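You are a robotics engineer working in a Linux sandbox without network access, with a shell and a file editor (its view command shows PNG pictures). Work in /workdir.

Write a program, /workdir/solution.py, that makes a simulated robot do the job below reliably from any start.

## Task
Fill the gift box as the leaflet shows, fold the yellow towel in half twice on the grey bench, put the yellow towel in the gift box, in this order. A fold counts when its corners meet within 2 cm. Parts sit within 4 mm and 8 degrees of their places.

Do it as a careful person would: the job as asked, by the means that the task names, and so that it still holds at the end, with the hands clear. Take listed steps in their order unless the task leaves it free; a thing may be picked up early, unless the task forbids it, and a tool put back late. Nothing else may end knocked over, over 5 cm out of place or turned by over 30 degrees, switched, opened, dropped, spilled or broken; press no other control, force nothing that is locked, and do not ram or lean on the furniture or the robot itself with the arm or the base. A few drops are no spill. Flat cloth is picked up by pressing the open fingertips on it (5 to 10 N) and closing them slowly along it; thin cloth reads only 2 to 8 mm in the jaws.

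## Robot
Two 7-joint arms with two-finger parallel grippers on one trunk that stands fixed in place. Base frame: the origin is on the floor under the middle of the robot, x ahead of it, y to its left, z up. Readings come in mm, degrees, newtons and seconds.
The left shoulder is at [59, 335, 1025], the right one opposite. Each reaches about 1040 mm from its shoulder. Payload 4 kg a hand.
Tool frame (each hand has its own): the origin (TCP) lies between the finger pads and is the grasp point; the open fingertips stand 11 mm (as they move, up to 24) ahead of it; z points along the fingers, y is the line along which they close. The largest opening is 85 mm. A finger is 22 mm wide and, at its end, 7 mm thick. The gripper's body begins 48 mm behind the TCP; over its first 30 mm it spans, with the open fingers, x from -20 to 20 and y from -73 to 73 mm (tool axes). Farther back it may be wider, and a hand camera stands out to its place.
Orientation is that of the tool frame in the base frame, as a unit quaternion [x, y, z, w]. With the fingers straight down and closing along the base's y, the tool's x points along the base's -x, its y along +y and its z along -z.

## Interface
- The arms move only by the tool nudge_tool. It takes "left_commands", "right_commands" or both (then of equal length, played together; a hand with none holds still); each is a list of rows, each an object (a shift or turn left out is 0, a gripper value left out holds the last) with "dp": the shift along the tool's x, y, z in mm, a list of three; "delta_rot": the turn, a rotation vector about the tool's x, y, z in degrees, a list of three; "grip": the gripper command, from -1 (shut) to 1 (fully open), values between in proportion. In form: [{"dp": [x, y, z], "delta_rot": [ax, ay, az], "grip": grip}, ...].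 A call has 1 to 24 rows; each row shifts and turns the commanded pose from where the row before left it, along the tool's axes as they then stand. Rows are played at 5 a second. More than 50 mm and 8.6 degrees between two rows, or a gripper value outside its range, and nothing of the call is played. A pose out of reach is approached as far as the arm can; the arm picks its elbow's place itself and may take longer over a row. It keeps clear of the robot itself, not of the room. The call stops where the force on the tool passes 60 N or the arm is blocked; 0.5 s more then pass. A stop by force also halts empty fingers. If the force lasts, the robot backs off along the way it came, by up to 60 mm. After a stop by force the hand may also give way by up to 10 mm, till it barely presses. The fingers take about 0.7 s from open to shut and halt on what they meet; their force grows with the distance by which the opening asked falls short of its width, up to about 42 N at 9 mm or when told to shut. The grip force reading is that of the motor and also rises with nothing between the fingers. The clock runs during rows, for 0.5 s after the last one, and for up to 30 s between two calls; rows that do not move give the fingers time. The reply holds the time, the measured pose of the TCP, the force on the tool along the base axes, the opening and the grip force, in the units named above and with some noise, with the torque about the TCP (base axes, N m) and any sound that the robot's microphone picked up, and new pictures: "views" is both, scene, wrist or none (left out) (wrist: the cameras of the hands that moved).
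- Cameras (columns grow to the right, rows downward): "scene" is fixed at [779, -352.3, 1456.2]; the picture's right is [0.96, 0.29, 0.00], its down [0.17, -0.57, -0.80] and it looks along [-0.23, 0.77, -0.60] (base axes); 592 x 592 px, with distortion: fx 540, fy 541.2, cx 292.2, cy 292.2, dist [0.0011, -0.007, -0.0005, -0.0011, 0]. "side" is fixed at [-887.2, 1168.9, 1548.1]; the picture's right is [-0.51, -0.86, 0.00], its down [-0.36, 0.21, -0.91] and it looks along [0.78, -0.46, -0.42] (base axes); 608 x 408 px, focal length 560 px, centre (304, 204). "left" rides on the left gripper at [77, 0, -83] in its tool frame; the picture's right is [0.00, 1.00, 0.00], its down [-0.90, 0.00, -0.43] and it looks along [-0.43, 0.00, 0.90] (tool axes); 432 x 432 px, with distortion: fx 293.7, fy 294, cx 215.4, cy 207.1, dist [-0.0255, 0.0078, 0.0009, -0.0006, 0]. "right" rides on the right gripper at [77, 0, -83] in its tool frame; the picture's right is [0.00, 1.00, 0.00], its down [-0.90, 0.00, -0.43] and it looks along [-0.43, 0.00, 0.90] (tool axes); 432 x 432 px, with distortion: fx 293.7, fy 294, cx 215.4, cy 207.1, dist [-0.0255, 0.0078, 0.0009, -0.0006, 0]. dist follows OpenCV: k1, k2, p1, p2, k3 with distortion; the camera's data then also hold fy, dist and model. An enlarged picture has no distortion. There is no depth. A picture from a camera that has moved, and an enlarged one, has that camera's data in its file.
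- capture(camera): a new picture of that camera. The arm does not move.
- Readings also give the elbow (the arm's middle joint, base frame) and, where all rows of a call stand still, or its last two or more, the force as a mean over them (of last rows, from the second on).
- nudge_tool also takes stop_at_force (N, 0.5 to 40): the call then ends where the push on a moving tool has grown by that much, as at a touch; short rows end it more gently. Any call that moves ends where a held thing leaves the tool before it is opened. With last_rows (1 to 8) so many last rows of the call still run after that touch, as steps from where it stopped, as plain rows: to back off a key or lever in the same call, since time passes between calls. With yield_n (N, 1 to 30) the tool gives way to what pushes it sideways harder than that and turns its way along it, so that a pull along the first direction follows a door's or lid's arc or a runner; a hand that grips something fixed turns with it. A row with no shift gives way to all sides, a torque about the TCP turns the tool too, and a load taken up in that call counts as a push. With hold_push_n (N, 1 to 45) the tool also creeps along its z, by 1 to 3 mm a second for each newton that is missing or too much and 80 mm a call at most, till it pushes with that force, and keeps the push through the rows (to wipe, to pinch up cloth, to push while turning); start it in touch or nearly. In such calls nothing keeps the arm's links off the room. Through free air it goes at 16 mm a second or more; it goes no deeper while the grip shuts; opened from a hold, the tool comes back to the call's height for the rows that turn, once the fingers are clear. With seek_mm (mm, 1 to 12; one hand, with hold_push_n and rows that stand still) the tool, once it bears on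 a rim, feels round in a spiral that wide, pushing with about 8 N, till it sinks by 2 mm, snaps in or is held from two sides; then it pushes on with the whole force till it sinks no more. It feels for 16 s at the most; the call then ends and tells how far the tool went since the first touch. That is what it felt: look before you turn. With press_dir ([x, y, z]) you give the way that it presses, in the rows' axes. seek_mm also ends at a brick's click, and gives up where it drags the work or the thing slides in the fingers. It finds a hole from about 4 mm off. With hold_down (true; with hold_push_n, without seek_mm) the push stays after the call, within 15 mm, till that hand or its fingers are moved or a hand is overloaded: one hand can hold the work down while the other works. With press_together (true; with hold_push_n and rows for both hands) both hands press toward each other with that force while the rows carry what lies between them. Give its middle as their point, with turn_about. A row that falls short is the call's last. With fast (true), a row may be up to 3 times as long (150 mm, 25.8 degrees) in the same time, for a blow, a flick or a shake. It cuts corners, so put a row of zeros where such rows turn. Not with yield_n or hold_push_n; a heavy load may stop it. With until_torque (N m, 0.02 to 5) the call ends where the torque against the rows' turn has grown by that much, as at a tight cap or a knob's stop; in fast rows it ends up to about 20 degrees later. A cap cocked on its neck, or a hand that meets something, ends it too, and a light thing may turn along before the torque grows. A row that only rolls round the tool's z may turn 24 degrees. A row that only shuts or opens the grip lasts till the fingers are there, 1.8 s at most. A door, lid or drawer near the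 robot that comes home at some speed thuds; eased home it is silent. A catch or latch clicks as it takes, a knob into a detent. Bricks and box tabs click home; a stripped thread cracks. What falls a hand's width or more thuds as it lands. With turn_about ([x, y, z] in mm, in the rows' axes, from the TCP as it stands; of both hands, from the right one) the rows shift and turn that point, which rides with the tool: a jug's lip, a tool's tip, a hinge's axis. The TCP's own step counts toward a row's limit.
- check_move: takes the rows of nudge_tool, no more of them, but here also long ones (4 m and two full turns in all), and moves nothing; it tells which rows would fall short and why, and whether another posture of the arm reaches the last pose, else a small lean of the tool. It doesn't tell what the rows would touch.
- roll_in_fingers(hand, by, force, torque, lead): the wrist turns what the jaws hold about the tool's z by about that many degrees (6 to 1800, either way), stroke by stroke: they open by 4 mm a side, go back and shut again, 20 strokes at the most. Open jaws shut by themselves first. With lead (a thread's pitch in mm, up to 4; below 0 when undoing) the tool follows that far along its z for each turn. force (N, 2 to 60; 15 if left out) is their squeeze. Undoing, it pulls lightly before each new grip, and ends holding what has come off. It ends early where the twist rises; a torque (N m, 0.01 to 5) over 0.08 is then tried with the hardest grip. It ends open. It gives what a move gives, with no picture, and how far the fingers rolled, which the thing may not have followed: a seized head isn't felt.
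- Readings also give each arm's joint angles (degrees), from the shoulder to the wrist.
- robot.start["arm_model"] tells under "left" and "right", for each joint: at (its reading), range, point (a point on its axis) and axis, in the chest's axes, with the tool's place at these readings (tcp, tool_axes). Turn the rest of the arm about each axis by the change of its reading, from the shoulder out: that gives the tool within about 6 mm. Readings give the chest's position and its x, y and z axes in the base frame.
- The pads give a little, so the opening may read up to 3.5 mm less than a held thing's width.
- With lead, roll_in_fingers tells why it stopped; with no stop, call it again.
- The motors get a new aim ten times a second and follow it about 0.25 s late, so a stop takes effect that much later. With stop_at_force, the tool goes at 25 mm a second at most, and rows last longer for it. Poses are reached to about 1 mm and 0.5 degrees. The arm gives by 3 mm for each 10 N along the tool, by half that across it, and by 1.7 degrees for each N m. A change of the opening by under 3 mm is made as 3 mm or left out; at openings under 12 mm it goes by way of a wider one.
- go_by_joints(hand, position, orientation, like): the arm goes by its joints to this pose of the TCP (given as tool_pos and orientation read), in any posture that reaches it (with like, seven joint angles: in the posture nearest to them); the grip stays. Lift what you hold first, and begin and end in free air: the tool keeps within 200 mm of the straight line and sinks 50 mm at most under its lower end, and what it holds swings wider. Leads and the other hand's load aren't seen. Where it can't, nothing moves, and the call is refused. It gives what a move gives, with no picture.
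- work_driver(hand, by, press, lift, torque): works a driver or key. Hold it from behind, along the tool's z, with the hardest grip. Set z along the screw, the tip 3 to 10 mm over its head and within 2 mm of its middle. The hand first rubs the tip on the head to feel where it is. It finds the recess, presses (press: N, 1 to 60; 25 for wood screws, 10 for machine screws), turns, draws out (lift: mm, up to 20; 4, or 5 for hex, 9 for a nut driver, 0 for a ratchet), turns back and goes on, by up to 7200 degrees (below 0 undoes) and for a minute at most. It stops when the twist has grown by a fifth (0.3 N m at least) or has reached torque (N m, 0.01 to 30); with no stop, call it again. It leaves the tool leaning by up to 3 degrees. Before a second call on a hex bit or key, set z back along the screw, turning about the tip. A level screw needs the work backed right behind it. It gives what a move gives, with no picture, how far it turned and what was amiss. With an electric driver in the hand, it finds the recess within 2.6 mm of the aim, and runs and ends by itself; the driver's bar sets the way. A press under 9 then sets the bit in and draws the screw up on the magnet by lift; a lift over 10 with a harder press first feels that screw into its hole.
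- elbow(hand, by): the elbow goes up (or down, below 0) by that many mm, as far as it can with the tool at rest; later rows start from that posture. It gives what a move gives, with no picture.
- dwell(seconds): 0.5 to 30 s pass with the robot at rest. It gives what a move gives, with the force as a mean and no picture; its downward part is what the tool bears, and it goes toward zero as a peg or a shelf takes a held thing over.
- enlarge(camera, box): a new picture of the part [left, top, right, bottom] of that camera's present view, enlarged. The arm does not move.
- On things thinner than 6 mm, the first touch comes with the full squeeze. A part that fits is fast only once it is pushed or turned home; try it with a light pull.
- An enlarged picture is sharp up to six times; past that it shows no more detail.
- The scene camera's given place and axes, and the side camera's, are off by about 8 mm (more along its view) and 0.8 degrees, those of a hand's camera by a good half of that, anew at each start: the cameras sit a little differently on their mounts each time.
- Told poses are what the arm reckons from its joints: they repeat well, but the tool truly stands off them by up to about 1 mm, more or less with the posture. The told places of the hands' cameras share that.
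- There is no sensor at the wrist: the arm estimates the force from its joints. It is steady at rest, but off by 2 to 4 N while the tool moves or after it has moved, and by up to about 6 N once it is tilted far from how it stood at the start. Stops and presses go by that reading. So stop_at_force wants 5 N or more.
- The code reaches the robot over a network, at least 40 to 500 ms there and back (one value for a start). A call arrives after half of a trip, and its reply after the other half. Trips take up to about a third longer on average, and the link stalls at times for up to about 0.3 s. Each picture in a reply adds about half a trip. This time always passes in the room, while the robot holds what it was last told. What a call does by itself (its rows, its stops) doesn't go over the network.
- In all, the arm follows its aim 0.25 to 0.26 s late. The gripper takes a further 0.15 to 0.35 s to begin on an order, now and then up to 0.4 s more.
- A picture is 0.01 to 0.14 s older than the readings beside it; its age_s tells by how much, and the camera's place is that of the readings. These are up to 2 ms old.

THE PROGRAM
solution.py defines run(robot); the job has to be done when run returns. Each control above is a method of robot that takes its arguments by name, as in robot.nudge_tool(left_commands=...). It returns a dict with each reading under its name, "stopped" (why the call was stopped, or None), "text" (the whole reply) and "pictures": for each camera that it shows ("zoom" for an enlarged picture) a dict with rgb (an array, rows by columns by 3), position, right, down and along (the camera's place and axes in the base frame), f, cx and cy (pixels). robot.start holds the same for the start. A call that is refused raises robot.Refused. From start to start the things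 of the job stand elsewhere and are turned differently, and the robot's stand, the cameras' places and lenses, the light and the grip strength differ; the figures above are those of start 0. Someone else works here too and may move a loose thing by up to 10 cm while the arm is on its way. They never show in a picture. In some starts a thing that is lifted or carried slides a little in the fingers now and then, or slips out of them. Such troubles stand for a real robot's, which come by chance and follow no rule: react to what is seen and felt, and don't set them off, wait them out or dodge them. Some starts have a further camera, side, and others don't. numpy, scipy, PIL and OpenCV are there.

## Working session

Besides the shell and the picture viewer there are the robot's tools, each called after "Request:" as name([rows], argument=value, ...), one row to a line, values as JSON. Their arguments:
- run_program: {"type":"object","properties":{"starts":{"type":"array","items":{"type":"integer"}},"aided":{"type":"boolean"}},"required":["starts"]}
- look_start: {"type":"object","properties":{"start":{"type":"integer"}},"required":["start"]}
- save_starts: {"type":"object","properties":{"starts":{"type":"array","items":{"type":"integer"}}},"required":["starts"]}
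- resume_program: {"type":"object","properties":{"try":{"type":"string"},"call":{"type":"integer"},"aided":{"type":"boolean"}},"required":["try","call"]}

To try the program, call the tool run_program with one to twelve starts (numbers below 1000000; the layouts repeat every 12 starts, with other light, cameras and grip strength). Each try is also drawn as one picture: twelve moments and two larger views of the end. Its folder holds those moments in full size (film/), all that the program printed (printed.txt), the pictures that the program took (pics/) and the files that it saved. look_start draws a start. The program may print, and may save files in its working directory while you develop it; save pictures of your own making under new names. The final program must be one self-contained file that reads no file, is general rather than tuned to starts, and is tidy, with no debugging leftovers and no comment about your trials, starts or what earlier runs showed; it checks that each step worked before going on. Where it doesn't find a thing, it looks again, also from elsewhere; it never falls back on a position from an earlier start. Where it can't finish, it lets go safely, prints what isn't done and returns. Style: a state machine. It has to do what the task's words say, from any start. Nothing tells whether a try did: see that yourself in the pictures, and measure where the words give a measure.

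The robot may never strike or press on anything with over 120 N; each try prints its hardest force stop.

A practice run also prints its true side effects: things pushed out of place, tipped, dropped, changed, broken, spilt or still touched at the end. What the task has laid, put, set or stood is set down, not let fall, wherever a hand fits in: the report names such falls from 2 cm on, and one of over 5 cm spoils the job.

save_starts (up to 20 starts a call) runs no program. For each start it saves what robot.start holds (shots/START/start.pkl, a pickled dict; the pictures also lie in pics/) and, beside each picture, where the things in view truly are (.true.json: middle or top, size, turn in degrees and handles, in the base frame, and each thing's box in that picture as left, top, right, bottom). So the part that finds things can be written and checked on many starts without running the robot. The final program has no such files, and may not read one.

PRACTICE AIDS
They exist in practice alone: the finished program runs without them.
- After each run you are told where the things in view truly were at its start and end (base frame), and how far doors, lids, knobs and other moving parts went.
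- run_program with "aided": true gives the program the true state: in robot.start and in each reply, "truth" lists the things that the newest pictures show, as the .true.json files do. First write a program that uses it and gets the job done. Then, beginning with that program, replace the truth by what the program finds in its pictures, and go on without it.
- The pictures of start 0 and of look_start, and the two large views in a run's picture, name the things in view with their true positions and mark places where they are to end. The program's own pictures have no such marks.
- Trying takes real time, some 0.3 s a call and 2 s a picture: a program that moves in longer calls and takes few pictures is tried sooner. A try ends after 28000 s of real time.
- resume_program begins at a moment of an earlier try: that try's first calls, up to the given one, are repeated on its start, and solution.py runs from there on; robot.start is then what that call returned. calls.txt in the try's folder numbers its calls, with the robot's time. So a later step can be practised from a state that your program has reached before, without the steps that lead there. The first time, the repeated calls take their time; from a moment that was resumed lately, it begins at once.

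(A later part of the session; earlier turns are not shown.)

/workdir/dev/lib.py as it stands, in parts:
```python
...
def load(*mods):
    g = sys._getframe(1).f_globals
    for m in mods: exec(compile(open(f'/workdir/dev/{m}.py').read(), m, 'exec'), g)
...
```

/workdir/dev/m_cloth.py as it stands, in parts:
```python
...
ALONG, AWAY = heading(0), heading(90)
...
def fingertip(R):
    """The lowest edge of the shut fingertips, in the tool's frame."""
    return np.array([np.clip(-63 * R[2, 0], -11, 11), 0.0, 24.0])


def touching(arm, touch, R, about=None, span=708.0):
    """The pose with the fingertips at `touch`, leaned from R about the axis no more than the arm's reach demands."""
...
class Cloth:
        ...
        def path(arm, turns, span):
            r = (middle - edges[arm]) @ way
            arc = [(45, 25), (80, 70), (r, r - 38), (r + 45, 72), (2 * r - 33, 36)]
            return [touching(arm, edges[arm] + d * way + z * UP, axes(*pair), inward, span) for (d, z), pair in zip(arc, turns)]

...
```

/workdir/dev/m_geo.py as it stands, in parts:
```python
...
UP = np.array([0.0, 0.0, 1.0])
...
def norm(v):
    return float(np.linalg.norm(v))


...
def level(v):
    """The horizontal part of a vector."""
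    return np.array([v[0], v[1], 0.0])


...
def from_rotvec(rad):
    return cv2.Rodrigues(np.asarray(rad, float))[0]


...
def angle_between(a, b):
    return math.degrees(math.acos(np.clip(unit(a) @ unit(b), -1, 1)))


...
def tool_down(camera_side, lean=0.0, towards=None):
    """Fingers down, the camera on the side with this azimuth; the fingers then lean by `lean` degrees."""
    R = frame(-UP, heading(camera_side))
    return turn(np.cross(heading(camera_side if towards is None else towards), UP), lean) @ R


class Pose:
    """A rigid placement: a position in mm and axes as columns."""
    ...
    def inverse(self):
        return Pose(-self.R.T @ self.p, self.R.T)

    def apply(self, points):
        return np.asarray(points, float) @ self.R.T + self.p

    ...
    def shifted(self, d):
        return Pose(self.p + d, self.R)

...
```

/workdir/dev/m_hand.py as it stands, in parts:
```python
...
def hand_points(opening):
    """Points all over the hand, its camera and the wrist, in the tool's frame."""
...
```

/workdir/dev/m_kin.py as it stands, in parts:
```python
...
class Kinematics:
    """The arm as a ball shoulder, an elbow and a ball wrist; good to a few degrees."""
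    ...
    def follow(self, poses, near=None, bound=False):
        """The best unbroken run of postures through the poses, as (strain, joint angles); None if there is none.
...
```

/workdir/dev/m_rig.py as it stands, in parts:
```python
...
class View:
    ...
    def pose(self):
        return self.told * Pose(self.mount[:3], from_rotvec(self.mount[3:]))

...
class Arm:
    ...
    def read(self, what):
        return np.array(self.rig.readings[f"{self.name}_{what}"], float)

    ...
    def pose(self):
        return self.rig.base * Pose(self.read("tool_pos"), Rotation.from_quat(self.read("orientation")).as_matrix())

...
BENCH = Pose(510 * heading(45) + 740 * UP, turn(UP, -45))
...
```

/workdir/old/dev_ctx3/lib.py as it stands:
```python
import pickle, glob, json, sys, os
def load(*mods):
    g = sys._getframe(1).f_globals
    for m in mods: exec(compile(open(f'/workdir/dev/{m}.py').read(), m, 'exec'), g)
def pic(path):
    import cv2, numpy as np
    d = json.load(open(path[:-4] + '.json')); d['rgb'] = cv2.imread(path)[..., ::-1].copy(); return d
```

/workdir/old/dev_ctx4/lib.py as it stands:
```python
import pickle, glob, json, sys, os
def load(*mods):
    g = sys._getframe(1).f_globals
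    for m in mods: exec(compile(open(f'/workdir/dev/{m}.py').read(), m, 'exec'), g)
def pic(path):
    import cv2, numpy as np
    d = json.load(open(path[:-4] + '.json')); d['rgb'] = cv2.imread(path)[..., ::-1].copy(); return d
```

```bash
cd /workdir/dev; ./lo 043_start58 540 560 230; sed -n 1,200p m_kin.py
```

```text
[540 958.6] TIPS (101,10 f0.3 d207 c3[2,1,-1])
[544 967.7] PINCH right w 3.9 [112,29,3] lean 8.3 c3[2,-13,1] True
[547 978.2] TAUT 343.7 455.5 None 3.9 3.9 [[117,68,293],[-252,52,450],[-110,90,228],[213,49,437]]
[553 992.1] TIPS (-93,66 f0.3 d366 c2[1,3,4]) (135,101 f0 d175 c0[0,4,-1])
[554 992.1]   ! ['every row is in reach']
[554 992.1] REACHES every row is in reach


# ---------------------------------------------------------------- arm kinematics

def turns_about(axis, rad):
    """A stack of rotation matrices about the y (1) or z (2) axis."""
    c, s = np.cos(rad), np.sin(rad)
    i, j = (0, 1) if axis == 2 else (2, 0)
    R = np.zeros(np.shape(rad) + (3, 3))
    R[..., axis, axis] = 1
    R[..., i, i], R[..., i, j], R[..., j, i], R[..., j, j] = c, -s, s, c
    return R


class Kinematics:
    """The arm as a ball shoulder, an elbow and a ball wrist; good to a few degrees."""

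    SWIVELS = np.radians(np.arange(-80, 81, 10))

    def __init__(self, model, chest):
        point, axis, tcp = chest.apply(model["point"]), np.array(model["axis"]) @ chest.R.T, chest.apply(model["tcp"])
        self.facing = chest.R
        self.shoulder = at_height(point[0], point[1][2])
        self.upper, self.fore = norm(point[3] - self.shoulder), norm(point[5] - point[3])
        self.hand = norm(tcp - point[5])
        self.sign = np.ones(7)
        self.sign[0::2] = np.sign([axis[0][2], axis[2] @ (point[3] - point[1]),
                                   axis[4] @ (point[5] - point[3]), axis[6] @ (tcp - point[5])])
        self.low, self.high = np.array(model["range"], float).T

    def span(self, pose):
        """How far the wrist is from the shoulder."""
        return norm(pose.backed(self.hand).p - self.shoulder)

    def postures(self, pose):
        """Joint angles, elbow places and swivel angles of the postures that reach the pose."""
        wrist = pose.p - self.hand * pose.R[:, 2]
        span = norm(wrist - self.shoulder)
        if not 230 < span < self.upper + self.fore - 8:
            return np.zeros((0, 7)), np.zeros((0, 3)), np.zeros(0)
        line = (wrist - self.shoulder) / span
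        above = unit(UP - line * line[2])
        along = (span ** 2 + self.upper ** 2 - self.fore ** 2) / (2 * span)
        out = np.outer(np.cos(self.SWIVELS), above) + np.outer(np.sin(self.SWIVELS), np.cross(line, above))
        elbow = self.shoulder + along * line + math.sqrt(self.upper ** 2 - along ** 2) * out
        a, b = unit(elbow - self.shoulder) @ self.facing, unit(wrist - elbow) @ self.facing
        found = []
        for back in (1, -1):
            q1, q2 = np.arctan2(back * a[:, 1], back * a[:, 0]), back * np.arccos(a[:, 2])
            R = turns_about(2, q1) @ turns_about(1, q2)
            f = np.einsum("nji,nj->ni", R, b)
            q3, q4 = np.arctan2(f[:, 1], f[:, 0]), np.arccos(f[:, 2])
            R = R @ turns_about(2, q3) @ turns_about(1, q4)
            W = R.transpose(0, 2, 1) @ self.facing.T @ (pose.R * [-1, -1, 1])
            for flip in (1, -1):
                q5 = np.arctan2(flip * W[:, 1, 2], flip * W[:, 0, 2])
                q6 = flip * np.arccos(np.clip(W[:, 2, 2], -1, 1))
                q7 = np.arctan2(flip * W[:, 2, 1], -flip * W[:, 2, 0])
                found.append(np.degrees(np.column_stack([q1, q2, q3, q4, q5, q6, q7])) * self.sign)
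        return np.vstack(found), np.tile(elbow, (4, 1)), np.tile(np.degrees(self.SWIVELS), 4)

    def slack(self, q):
        return np.minimum(q - self.low, self.high - q).min(axis=-1)

    def strain(self, q, swivel):
        """Low for postures with the elbow up and the joints far from their ends."""
        return (np.abs(swivel) * 0.5 + 0.15 * np.abs(q[:, 2]) + 0.1 * np.abs(q[:, 4]) + 0.05 * np.abs(q[:, 6])
                + 3 * np.maximum(0, 18 - self.slack(q)) + np.maximum(0, np.abs(q[:, 2]) - 85))

    def follow(self, poses, near=None, bound=False):
        """The best unbroken run of postures through the poses, as (strain, joint angles); None if there is none.

        It begins preferably near the given joint angles or, if `bound`, right at them."""
        cost = runs = None
        for pose in poses:
            q, elbow, swivel = self.postures(pose)
            ok = (self.slack(q) > 2) & (elbow[:, 2] > self.shoulder[2] - 60) & (np.abs(q[:, 4]) < 120)
            if not ok.any():
                return None
            q, own = q[ok], self.strain(q[ok], swivel[ok]) / len(poses)
            if runs is None:
                jump = 0.0 if near is None else np.abs(q - near).max(axis=1)
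                cost = own + np.where(bound & (jump > 35), np.inf, 0.3 * jump)
                runs = q[:, None]
                continue
            jump = np.abs(q[:, None] - runs[None, :, -1]).max(axis=2)
            total = cost[None] + np.where(jump < 50, 0.1 * jump, np.inf)
            best = total.argmin(axis=1)
            cost = total.min(axis=1) + own
            runs = np.concatenate([runs[best], q[:, None]], axis=1)
        return (float(cost.min()), runs[cost.argmin()]) if np.isfinite(cost.min()) else None

    def tool(self, q):
        """The tool's pose at these joint angles."""
        R, p = self.facing, self.shoulder
        for i, a in enumerate(np.radians(np.asarray(q) * self.sign)):
            R = R @ turns_about(1 if i % 2 else 2, a)
            if i % 2:
                p = p + R[:, 2] * (self.upper, self.fore, self.hand)[i // 2]
        return Pose(p, R * [-1, -1, 1])

    def stations(self, start, end, height):
        """Postures on the way from one to another, with the arm raised so that the tool is at least this high."""
        count, lifters = max(2, math.ceil(np.abs(end - start).max() / 45)), np.eye(7)[1::2]
        for q in np.linspace(start, end, count + 1)[1:-1]:
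            for _ in range(25):
                if self.tool(q).p[2] < height:
                    q = q + 3 * unit([self.tool(q + step).p[2] - self.tool(q).p[2] for step in lifters]) @ lifters
            yield np.clip(q, self.low + 5, self.high - 5)
```

```bash
cd /workdir/dev; grep -E "^\[(55[0-9]|56[0-4]) " /workdir/runs/043_start58/log.txt | cut -c1-260; python3 - <<'E'
from lib import *
load('m_geo','m_kin','m_rig')
log=pickle.load(open('/workdir/runs/043_start58/log.pkl','rb')); base=BENCH.inverse()
for i in range(550,558):
    n,k,r=log[i]
    if 'left_tool_pos' in r:
        for h in ('left','right'):
            if h+'_tool_pos' in r:
                P=base*Pose(r[h+'_tool_pos'],Rotation.from_quat(r[h+'_orientation']).as_matrix()); print(i,n,h,P.p.round(),'z',P.R[:,2].round(2),'x',P.R[:,0].round(2),len(k.get(h+'_commands',[])), (base.R@r[h+'_force']).round())
print(log[555][2]['text'])
E
```

```text
[550 987.5]   . nudge  l[475.0, 621.0, 819.5] w50.4 F[-1.1, 1.2, 1.2] J[-21, 42, 24, 93, -21, 49, 38]   (9s)
[551 989.8]   . nudge  l[475.0, 620.6, 949.1] w50.4 F[-3.2, -0.7, -0.2] J[-19, 32, 26, 83, -15, 68, 33]   (9s)
[552 992.1]   . nudge  l[461.2, 394.5, 1064.2] w85.1 F[-1.4, 2.0, -1.3] J[30, 4, 32, 103, 12, 61, -48]   (11s)
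[553 992.1]   . captu {'camera': 'left'}    (2s)
[553 992.1] TIPS (-93,66 f0.3 d366 c2[1, 3, 4]) (135,101 f0.0 d175 c0[0, 4, -1])
[554 992.1]   . check     (2s)
[554 992.1]   ! ['every row is in reach']
[554 992.1] REACHES every row is in reach
[555 995.2]   . nudge  l[519.9, 345.8, 878.8] w48.3 F[-5.3, -0.4, 4.6] J[8, 32, 28, 103, -36, 54, -50] stopped in row 8 (left hand): the force on the tool passed its limit at 68 N (the readings are from after the stop) (hand on the other arm); the commanded po
[556 996.4]   . nudge  l[517.7, 356.6, 970.5] w43.9 F[-1.9, -1.5, -1.4] J[9, 25, 32, 94, -29, 69, -58]   (6s)
[557 997.9]   . go_by  l[534.3, 363.0, 969.9] w43.9 F[-2.9, -1.4, -1.4] J[-1, 28, 19, 87, -25, 72, -67]   (7s)
[558 999.3]   . nudge  l[534.7, 347.2, 842.6] w48.1 F[-1.2, 1.1, -0.3] J[-2, 37, 16, 98, -31, 53, -60]   (8s)
[559 1000.6]   . nudge  l[535.5, 346.1, 787.5] w48.3 F[-2.6, 0.5, 0.8] J[-3, 43, 13, 100, -34, 46, -56]   (5s)
[560 1002.7]   . nudge {'stop_at_force': 5} l[534.8, 346.2, 766.1] w48.3 F[-0.9, -0.1, 1.5] J[-4, 45, 12, 101, -36, 42, -54] stopped in row 6 (left hand): the force on the tool changed by as much as was asked; the commanded pose now lies on the row's line, as 
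[561 1005.4]   . nudge {'hold_push_n': 7.0} l[551.1, 347.1, 768.2] w4.4 F[-2.2, 1.1, 7.6] J[-4, 46, 12, 98, -35, 44, -55]   (12s)
[561 1005.4] PINCH left w 4.4 [141.0, 128.0, 2.0] lean 14.8 c0[7, -7, 1] True
[561 1005.4] STATE spread
[562 1006.5]   . nudge  l[550.1, 346.5, 823.8] w4.4 F[-2.5, -0.3, -0.7] J[-2, 41, 15, 95, -32, 52, -60] r[676.5, 338.2, 826.6] w3.9 F[-0.2, 1.1, -0.6] J[56, 78, 42, 24, -43, 46, 45]   (6s)
[563 1010.8]   . nudge  l[416.5, 390.9, 1203.9] w4.4 F[-0.2, 0.4, -0.8] J[-5, 4, 3, 73, 3, 98, 3] r[538.1, 256.4, 1204.8] w3.9 F[0.6, 0.8, 2.1] J[66, 42, 47, 33, -35, 74, 44]   (22s)
[564 1013.1]   . nudge {'stop_at_force': 5} l[399.2, 408.9, 1203.4] w4.4 F[0.4, -1.9, -0.3] J[-7, 2, 4, 76, 2, 98, 7] stopped in row 8 (left hand): the force on the tool changed by as much as was asked; the commanded pose now lies on the row's line, as far alo
[564 1013.1] TAUT 190.0 209.9 stopped 4.4 3.9 [[-5,68,439],[-39,38,69],[219,87,83],[205,51,437]]
550 nudge_tool left [-103.  265.   80.] z [ 0.  0. -1.] x [0.5  0.87 0.  ] 1 [-2.  0.  1.]
550 nudge_tool right [219. 224.  93.] z [-0.01  0.7  -0.71] x [-0.64  0.54  0.54] 0 [ 1. -0. -0.]
551 nudge_tool left [-103.  265.  209.] z [ 0.  0. -1.] x [0.5  0.87 0.  ] 4 [-2. -3. -0.]
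551 nudge_tool right [219. 224.  93.] z [-0.01  0.7  -0.71] x [-0.64  0.54  0.54] 0 [ 1.  0. -1.]
552 nudge_tool left [ 47.  95. 324.] z [-0.    0.31 -0.95] x [-0.    0.95  0.31] 6 [-2.  0. -1.]
552 nudge_tool right [219. 224.  92.] z [-0.    0.71 -0.71] x [-0.64  0.54  0.54] 0 [0. 0. 1.]
555 nudge_tool left [123. 102. 139.] z [ 0.22 -0.1  -0.97] x [-0.68  0.7  -0.23] 8 [-3. -4.  5.]
555 nudge_tool right [239. 209.  27.] z [ 0.03  0.62 -0.79] x [-0.63  0.62  0.46] 0 [-1.  3.  0.]
556 nudge_tool left [114. 108. 230.] z [ 0.21 -0.12 -0.97] x [-0.68  0.69 -0.23] 2 [-0. -2. -1.]
556 nudge_tool right [238. 208.  28.] z [ 0.03  0.62 -0.78] x [-0.63  0.62  0.46] 0 [-1.  1.  2.]
557 go_by_joints left [121. 124. 230.] z [ 0.2  -0.17 -0.97] x [-0.74  0.62 -0.26] 0 [-1. -3. -1.]
557 go_by_joints right [238. 208.  28.] z [ 0.03  0.62 -0.78] x [-0.63  0.62  0.46] 0 [-1.  1.  2.]
clock: 995.2
left_tool_pos: [519.9, 345.8, 878.8]
left_orientation: [0.704, 0.699, -0.052, 0.113]
left_force: [-5.3, -0.4, 4.6]
left_ft_torque: [-0.35, -0.55, -0.19]
left_width: 48.3
left_finger_force: 0.1
left_joint angles: [7.9, 31.5, 28.4, 103.1, -36.4, 53.8, -49.5]
left_elbow: [281.2, 305.9, 1381.9]
right_tool_pos: [677.5, 339.4, 767.4]
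right_orientation: [0.706, 0.628, 0.327, -0.001]
right_force: [2.0, 2.9, 0.5]
right_ft_torque: [-0.64, 0.18, -0.25]
right_width: 3.9
right_finger_force: 29.2
right_joint angles: [55.9, 82.6, 42.0, 24.5, -44.9, 40.9, 45.1]
right_elbow: [300.1, 11.9, 1073.9]
left joints allow a turn about the tool's z of: [310.0, -150.0]
chest position: [0.1, -0.0, 1024.9]
chest axes: [[1.0, -0.0001, -0.0001], [0.0001, 1.0, 0.0], [0.0001, 0.0, 1.0]]
stops so far: 1, the hardest at 68 N
stopped in row 8 (left hand): the force on the tool passed its limit at 68 N (the readings are from after the stop) (hand on the other arm); the commanded pose is now the measured one
```

```bash
cd /workdir/dev; cat > t_hh.py <<'E'
from lib import *
import re
load('m_geo','m_kin','m_rig','d_exp','m_col','m_out','m_box','m_part','m_hand')
from scipy import spatial
base=BENCH.inverse()
for run in sorted(sum((glob.glob(f'/workdir/runs/{p}_start*') for p in sys.argv[1:]),[])):
    if not os.path.exists(run+'/log.pkl'): continue
    log=pickle.load(open(run+'/log.pkl','rb')); acc={}
    st={int(m[1]):m[2] for m in re.finditer(r'\[(\d+) [\d.]+\] STATE (\w+)',open(run+'/log.txt').read())}; s=None; best={}
    for i,(n,k,r) in enumerate(log):
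        acc.update(r)
        if 'left_tool_pos' in r:
            P=[(base*Pose(acc[h+'_tool_pos'],Rotation.from_quat(acc[h+'_orientation']).as_matrix())).apply(hand_points(round(acc[h+'_width']))[::2]) for h in('left','right')]
            d=spatial.cKDTree(P[0]).query(P[1],distance_upper_bound=80)[0].min()
            if d<best.get(s,(45,))[0]: best[s]=(round(d),i)
        s=st.get(i,s)
    print(os.path.basename(run),best)
E
python3 t_hh.py '03[7-9]' '04?'
```

```text
037_start0 {}
038_start1 {None: (22, 28)}
039_start1 {}
040_start1 {}
041_start37 {'spread': (24, 151), 'put_towel_in': (7, 220), 'check_towel': (34, 240)}
041_start39 {'spread': (7, 107), 'put_towel_in': (9, 185), 'free_hands': (2, 187)}
041_start42 {'spread': (40, 80), 'put_towel_in': (4, 150), 'check_twice': (33, 266)}
041_start43 {'spread': (5, 261), 'fold_once': (42, 173), 'fold_twice': (44, 192), 'free_hands': (44, 197), 'take_ends': (2, 215)}
041_start46 {'spread': (41, 71), 'put_towel_in': (7, 140), 'free_hands': (11, 217)}
041_start47 {'take_ends': (38, 148), 'spread': (17, 243)}
042_start47 {}
043_start49 {}
043_start51 {'spread': (14, 373), 'fold_twice': (45, 415)}
043_start54 {}
043_start55 {'spread': (5, 315)}
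043_start58 {'spread': (1, 403), 'fold_once': (44, 433), 'fold_twice': (44, 444), 'take_ends': (16, 471)}
043_start59 {'spread': (7, 356)}
```

```bash
cd /workdir/dev; cat > t_hh2.py <<'E'
from lib import *
import re
load('m_geo','m_kin','m_rig','d_exp','m_col','m_out','m_box','m_part','m_hand')
from scipy import spatial
base=BENCH.inverse()
for a in sys.argv[1:]:
    run,c=a.split(':'); c=int(c)
    log=pickle.load(open(f'/workdir/runs/{run}/log.pkl','rb')); acc={}
    for i,(n,k,r) in enumerate(log[:c+2]):
        acc.update(r)
        if i>=c-2 and 'left_tool_pos' in r:
            T=[(base*Pose(acc[h+'_tool_pos'],Rotation.from_quat(acc[h+'_orientation']).as_matrix())) for h in('left','right')]
            H=[hand_points(round(acc[h+'_width'])) for h in('left','right')]
            d,j=spatial.cKDTree(T[0].apply(H[0])).query(T[1].apply(H[1])); m=d.argmin()
            print(run,i,n[:5],'d',round(d[m]),'L',T[0].p.round(),T[0].R[:,2].round(1),'R',T[1].p.round(),'at',H[0][j[m]].round(),H[1][m].round(),'Fr',np.round(acc['right_force']))
E
python3 t_hh2.py 043_start58:403 043_start55:315 043_start59:356 043_start51:373 041_start39:107 041_start43:261 043_start58:471
```

```text
043_start58 401 nudge d 20 L [152. 117.  26.] [ 0.4 -0.3 -0.9] R [220. 224. 159.] at [ -56.   21. -130.] [  0. -62. -65.] Fr [-1.  0.  1.]
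043_start58 402 nudge d 10 L [160. 127.  28.] [ 0.4 -0.3 -0.9] R [220. 224. 159.] at [ -56.   21. -130.] [  0. -62. -65.] Fr [-0.  0.  1.]
043_start58 403 nudge d 1 L [159. 127.  84.] [ 0.4 -0.3 -0.9] R [220. 224. 159.] at [-43.  20. -86.] [  0. -63. -73.] Fr [-0. -1.  0.]
043_start58 404 nudge d 40 L [ 17.  64. 464.] [ 0.   0.1 -1. ] R [200.  52. 464.] at [  68.   47. -128.] [102. -18. -90.] Fr [-1.  0.  1.]
043_start55 313 nudge d 7 L [93. 93. 48.] [ 0.2 -0.2 -1. ] R [192. 227. 114.] at [-20.  66. -90.] [ 10. -63. -73.] Fr [3. 2. 7.]
043_start55 314 nudge d 10 L [93. 88. 26.] [ 0.2 -0.2 -1. ] R [194. 223.  93.] at [-20.  66. -90.] [ 10. -63. -73.] Fr [ 2. -0.  0.]
043_start55 315 nudge d 4 L [102. 100.  29.] [ 0.2 -0.2 -1. ] R [194. 223.  93.] at [-10.  66. -90.] [ 20. -62. -65.] Fr [ 2. -0.  0.]
043_start55 316 nudge d 2 L [101.  99.  85.] [ 0.2 -0.2 -1. ] R [194. 223. 154.] at [-20.  66. -90.] [ 10. -62. -65.] Fr [ 2. -0.  0.]
043_start59 354 nudge d 13 L [ 55. 104.  48.] [ 0.2 -0.2 -1. ] R [170. 223.  91.] at [-20.  63. -73.] [ 20. -63. -73.] Fr [ 1. -1. -1.]
043_start59 355 nudge d 14 L [ 57. 103.  26.] [ 0.2 -0.2 -1. ] R [170. 223.  91.] at [-20.  66. -90.] [ 20. -63. -73.] Fr [ 1. -1. -1.]
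043_start59 356 nudge d 7 L [ 68. 114.  28.] [ 0.2 -0.2 -1. ] R [170. 223.  91.] at [ -39.   25. -178.] [  82.  -47. -147.] Fr [ 0. -0. -1.]
043_start59 357 nudge d 10 L [ 66. 115.  84.] [ 0.2 -0.2 -1. ] R [170. 223. 151.] at [-20.  66. -90.] [ 20. -62. -65.] Fr [ 2. -1. -1.]
043_start51 371 nudge d 22 L [36. 70. 48.] [ 0.2 -0.2 -1. ] R [152. 223.  93.] at [-20.  66. -90.] [ 20. -66. -90.] Fr [ 1. -3.  3.]
043_start51 372 nudge d 24 L [36. 70. 27.] [ 0.2 -0.2 -1. ] R [152. 223.  93.] at [-20.  66. -90.] [ 10. -66. -90.] Fr [ 1. -3.  3.]
043_start51 373 nudge d 12 L [46. 82. 29.] [ 0.2 -0.2 -1. ] R [152. 223.  93.] at [ -30.   35. -201.] [  82.  -47. -166.] Fr [ 0. -3.  3.]
043_start51 374 nudge d 13 L [46. 81. 86.] [ 0.2 -0.2 -1. ] R [154. 223. 152.] at [ -30.   35. -201.] [  82.  -47. -166.] Fr [-2. -2. -0.]
041_start39 105 nudge d 87 L [-24.  96. 326.] [ 0.   0.3 -1. ] R [149. 223.  93.] at [-14.  74. -35.] [  43.  -17. -289.] Fr [ 0. -2. -2.]
041_start39 107 nudge d 7 L [ 36. 108. 103.] [ 0.2 -0.2 -1. ] R [149. 223.  93.] at [ -43.   21. -119.] [  82.  -47. -166.] Fr [-0. -2. -2.]
041_start39 108 nudge d 10 L [ 37. 108.  48.] [ 0.2 -0.2 -1. ] R [149. 223.  93.] at [-20.  63. -73.] [ 20. -63. -73.] Fr [-1. -2. -2.]
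041_start43 259 nudge d 81 L [ 23.  95. 325.] [ 0.   0.3 -1. ] R [197. 224.  93.] at [-14.  74. -35.] [  43.  -17. -289.] Fr [-0. -2.  2.]
041_start43 261 nudge d 5 L [ 74.  98. 104.] [ 0.2 -0.2 -1. ] R [197. 224.  93.] at [-20.  66. -90.] [  68.  -47. -128.] Fr [-1. -1.  2.]
041_start43 262 nudge d 19 L [75. 98. 48.] [ 0.2 -0.2 -1. ] R [197. 224.  93.] at [-20.  65. -82.] [ 20. -65. -82.] Fr [-1. -2.  1.]
043_start58 469 nudge d 210 L [ 56. 203. 196.] [-0.   0.1 -1. ] R [243. -59. 169.] at [-20.  66. -90.] [102.  18. -78.] Fr [-2.  2.  0.]
043_start58 471 nudge d 12 L [ 56. 204. 196.] [-0.   0.1 -1. ] R [ 51. 103. 103.] at [-20.  62. -65.] [  82.   47. -128.] Fr [-0. -0.  1.]
043_start58 472 nudge d 26 L [ 56. 204. 196.] [-0.   0.1 -1. ] R [ 52. 104.  49.] at [-11.  11.  24.] [102.  18. -78.] Fr [0. 1. 0.]
```

```bash
cd /workdir/dev; cat > t_hh.py <<'E'
from lib import *
import re
load('m_geo','m_kin','m_rig','d_exp','m_col','m_out','m_box','m_part','m_hand')
from scipy import spatial
base=BENCH.inverse()
def gap(T,W):
    if norm(T[0].p-T[1].p)>500: return 80
    return min(80,spatial.cKDTree(T[0].apply(hand_points(W[0])[::2])).query(T[1].apply(hand_points(W[1])[::2]),distance_upper_bound=80)[0].min())
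for run in sorted(sum((glob.glob(f'/workdir/runs/{p}_start*') for p in sys.argv[1:]),[])):
    if not os.path.exists(run+'/log.pkl'): continue
    log=pickle.load(open(run+'/log.pkl','rb')); acc={}
    st={int(m[1]):m[2] for m in re.finditer(r'\[(\d+) [\d.]+\] STATE (\w+)',open(run+'/log.txt').read())}; s=None; out=[]
    for i,(n,k,r) in enumerate(log):
        if n=='nudge_tool':
            T=[(base*Pose(acc[h+'_tool_pos'],Rotation.from_quat(acc[h+'_orientation']).as_matrix())) for h in('left','right')]; W=[round(acc[h+'_width']) for h in('left','right')]; ds=[gap(T,W)]
            for j in range(max(len(k.get(h+'_commands',[])) for h in('left','right'))):
                for a,h in enumerate(('left','right')):
                    if h+'_commands' in k:
                        row=k[h+'_commands'][j]; T[a]=T[a]*Pose(row.get('dp',[0,0,0]),from_rotvec(np.radians(row.get('delta_rot',[0,0,0]))))
                ds.append(gap(T,W))
            if min(ds)<22: out.append(f"{s[:6] if s else s}{i}:{ds[0]:.0f}>{min(ds):.0f}>{ds[-1]:.0f}")
        acc.update(r); s=st.get(i,s)
    print(os.path.basename(run),*out[:14])
E
python3 t_hh.py '04[13]'
```

```text
041_start37 spread151:80>7>24 spread156:28>19>55 put_to220:80>2>80
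041_start39 spread107:80>3>6 spread108:7>7>12 spread109:12>12>20 spread110:17>11>11 spread111:9>9>9 spread112:11>11>40 put_to183:80>3>80 put_to185:11>9>9 free_h186:9>1>1 free_h188:2>2>5 free_h189:6>0>0 free_h191:7>6>6 free_h192:7>1>1 free_h194:5>5>6
041_start42 spread80:80>11>40 put_to150:80>2>80 put_to167:80>2>80 put_to185:80>2>80 put_to202:80>1>80 put_to219:80>1>80 put_to237:80>2>80 put_to255:80>2>80 put_to272:80>1>80 put_to290:80>1>80 put_to307:80>1>80 put_to325:80>2>80 put_to343:80>1>80 put_to360:80>2>80
041_start43 spread144:79>2>4 spread145:12>12>13 spread146:12>12>27 spread147:23>13>13 spread148:13>13>13 spread149:13>8>38 take_e215:80>1>1 take_e216:2>2>17 take_e217:16>16>46 spread219:39>8>8 spread220:6>3>37 spread261:80>1>5 spread262:5>5>19 spread263:19>19>28
041_start46 spread71:76>7>42 put_to140:80>2>80 put_to142:7>5>5 free_h144:11>1>1 free_h146:11>1>2 free_h148:11>1>2 free_h150:11>1>2 free_h152:11>1>2 free_h154:11>1>2 free_h156:11>1>2 free_h158:11>1>2 free_h160:11>1>2 free_h162:11>1>2 free_h164:11>1>2
041_start47 spread153:47>11>49 spread165:30>12>19 spread166:20>20>36 spread235:80>12>20 spread236:19>19>37 spread243:38>11>17
043_start49
043_start51 spread370:80>3>10 spread371:16>16>22 spread372:22>21>29 spread373:26>16>16 spread374:14>14>14 spread375:16>8>48
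043_start54
043_start55 spread312:79>2>6 spread313:7>5>11 spread314:11>9>21 spread315:14>5>5 spread316:5>5>5 spread317:5>5>37
043_start58 spread336:80>20>20 look_a337:19>19>80 spread367:80>20>20 look_a368:20>20>80 spread399:54>1>2 spread400:5>5>14 spread401:15>15>29 spread402:25>19>19 spread403:17>3>3 spread404:1>1>37 take_e471:80>16>16 take_e472:16>16>31 spread475:36>17>17 spread476:18>2>37
043_start59 spread353:80>3>11 spread354:10>10>14 spread355:15>15>22 spread356:18>10>10 spread357:7>7>7 spread358:12>11>38
```

```bash
cd /workdir/dev; cat > t_hh3.py <<'E'
from lib import *
import re
load('m_geo','m_kin','m_rig','d_exp','m_col','m_out','m_box','m_part','m_hand','m_plan','m_pack','m_cloth')
from scipy import spatial
base=BENCH.inverse()
class A: pass
def gap(a,b): return min(80,spatial.cKDTree(a.apply(hand_points(48))).query(b.apply(hand_points(4)),distance_upper_bound=80)[0].min())
for a in '043_start58:402 043_start58:561 043_start55:315 043_start59:356 043_start51:373 041_start39:110 041_start43:147 041_start42:83 041_start47:165'.split():
    run,c=a.split(':'); c=int(c)
    log=pickle.load(open(f'/workdir/runs/{run}/log.pkl','rb')); acc={}
    for n,k,r in log[:c-5 if c==561 else c-1]:
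        if c!=561 or 'right_tool_pos' not in acc or r.get('clock',0)<993: acc.update(r)
    arms={}
    for h in('left','right'):
        x=A(); x.name=h; x.kin=Kinematics(log[0][2]['arm_model'][h],base*Pose(log[0][2]['chest position'])); x.pose=base*Pose(acc[h+'_tool_pos'],Rotation.from_quat(acc[h+'_orientation']).as_matrix()); x.q=acc[h+'_joint angles']; arms[h]=x
    L,R=arms['left'],arms['right']; held=R.pose.apply(fingertip(R.pose.R)); tip=level(L.pose.apply(fingertip(L.pose.R)))
    print(a,'held',held.round(),'tip',tip.round(), 'Rlean',round(angle_between(R.pose.R[:,2],-UP)))
    for rs in (130,90,50):
        Rp=touching(R,held,tool_down(rs,45,90),ALONG,712); row=[]
        for side,lean in ((145,-15),(145,-28),(145,-40),(180,-15),(180,-28),(180,-40),(205,-15),(205,-28)):
            Rl=tool_down(side,lean); P=touching(L,tip,Rl,Rl[:,1],712)
            g=min(gap(P.shifted(z*UP),Rp) for z in (0,40,75)); run_=L.kin.follow([P.shifted(75*UP),P],L.q)
            row.append(f"{g:3.0f}/{run_[0] if run_ else -1:<3.0f}")
        rr=R.kin.follow([R.pose,Rp],R.q,True)
        print('   ',rs,*row,'R',rr and round(rr[0]))
E
python3 t_hh3.py
```

```text
043_start58:402 held [227. 235. 136.] tip [151. 115.   0.] Rlean 46
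    130   2/17    2/12   10/12    2/29    4/21   25/22    1/40    8/33  R 22
    90   2/17    7/12   16/12    7/29   12/21   32/22    1/40   16/33  R 24
    50   6/17   14/12   35/12    4/29   24/21   51/22    3/40   27/33  R None
043_start58:561 held [226. 235.  70.] tip [47. 92.  0.] Rlean 45
    130  48/21   68/24   80/27   57/24   80/33   80/43   62/33   80/81  R 20
    90  73/21   80/24   80/27   80/24   80/33   80/43   80/33   80/81  R 25
    50  80/21   80/24   80/27   80/24   80/33   80/43   80/33   80/81  R None
043_start55:315 held [199. 239.  91.] tip [89. 95.  0.] Rlean 46
    130   4/9    13/11   25/15    7/21   32/23   56/30    9/31   41/59  R 23
    90   7/9    18/11   32/15   33/21   50/23   64/30   28/31   56/59  R 27
    50  24/9    38/11   49/15   32/21   58/23   79/30   34/31   61/59  R None
043_start59:356 held [178. 234.  68.] tip [ 51. 107.   0.] Rlean 46
    130   9/13   22/13   37/15    3/25   29/18   53/21    9/35   37/53  R 21
    90  19/13   31/13   41/15   33/25   57/18   64/21   39/35   65/53  R 25
    50  38/13   48/13   62/15   45/25   74/18   78/21   41/35   69/53  R None
043_start51:373 held [159. 235.  70.] tip [33. 73.  0.] Rlean 47
    130  14/11   22/13   37/16   23/18   44/36   65/47   24/37   51/82  R 22
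    90  31/11   39/13   45/16   47/18   65/36   76/47   45/37   72/82  R 26
    50  41/11   53/13   61/16   49/18   76/36   80/47   53/37   78/82  R None
041_start39:110 held [156. 235.  70.] tip [ 34. 111.   0.] Rlean 47
    130   5/11   17/11   32/13    2/23   24/18   48/22    5/32   31/55  R 24
    90  15/11   27/11   37/13   27/23   52/18   60/22   33/32   59/55  R 30
    50  31/11   43/11   57/13   41/23   70/18   74/22   36/32   64/55  R None
041_start43:147 held [203. 234.  71.] tip [78. 85.  0.] Rlean 45
    130   9/9    21/11   33/14   18/21   41/23   62/36   19/31   47/68  R 26
    90  22/9    32/11   41/14   45/21   61/23   73/36   42/31   69/68  R 29
    50  38/9    49/11   58/14   44/21   72/23   80/36   47/31   76/68  R None
041_start42:83 held [188. 234.  71.] tip [ 16. 129.   0.] Rlean 46
    130  40/10   59/13   80/15   40/16   68/23   80/27   41/26   67/49  R 20
    90  64/10   78/13   80/15   70/16   80/23   80/27   70/26   80/49  R 24
    50  74/10   80/13   80/15   80/16   80/23   80/27   80/26   80/49  R None
041_start47:165 held [179. 235. 116.] tip [-5. 91.  0.] Rlean 47
    130  73/21   80/22   80/22   72/26   80/35   80/42   77/41   80/84  R 11
    90  79/21   80/22   80/22   80/26   80/35   80/42   80/41   80/84  R 13
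    50  80/21   80/22   80/22   80/26   80/35   80/42   80/41   80/84  R None
```

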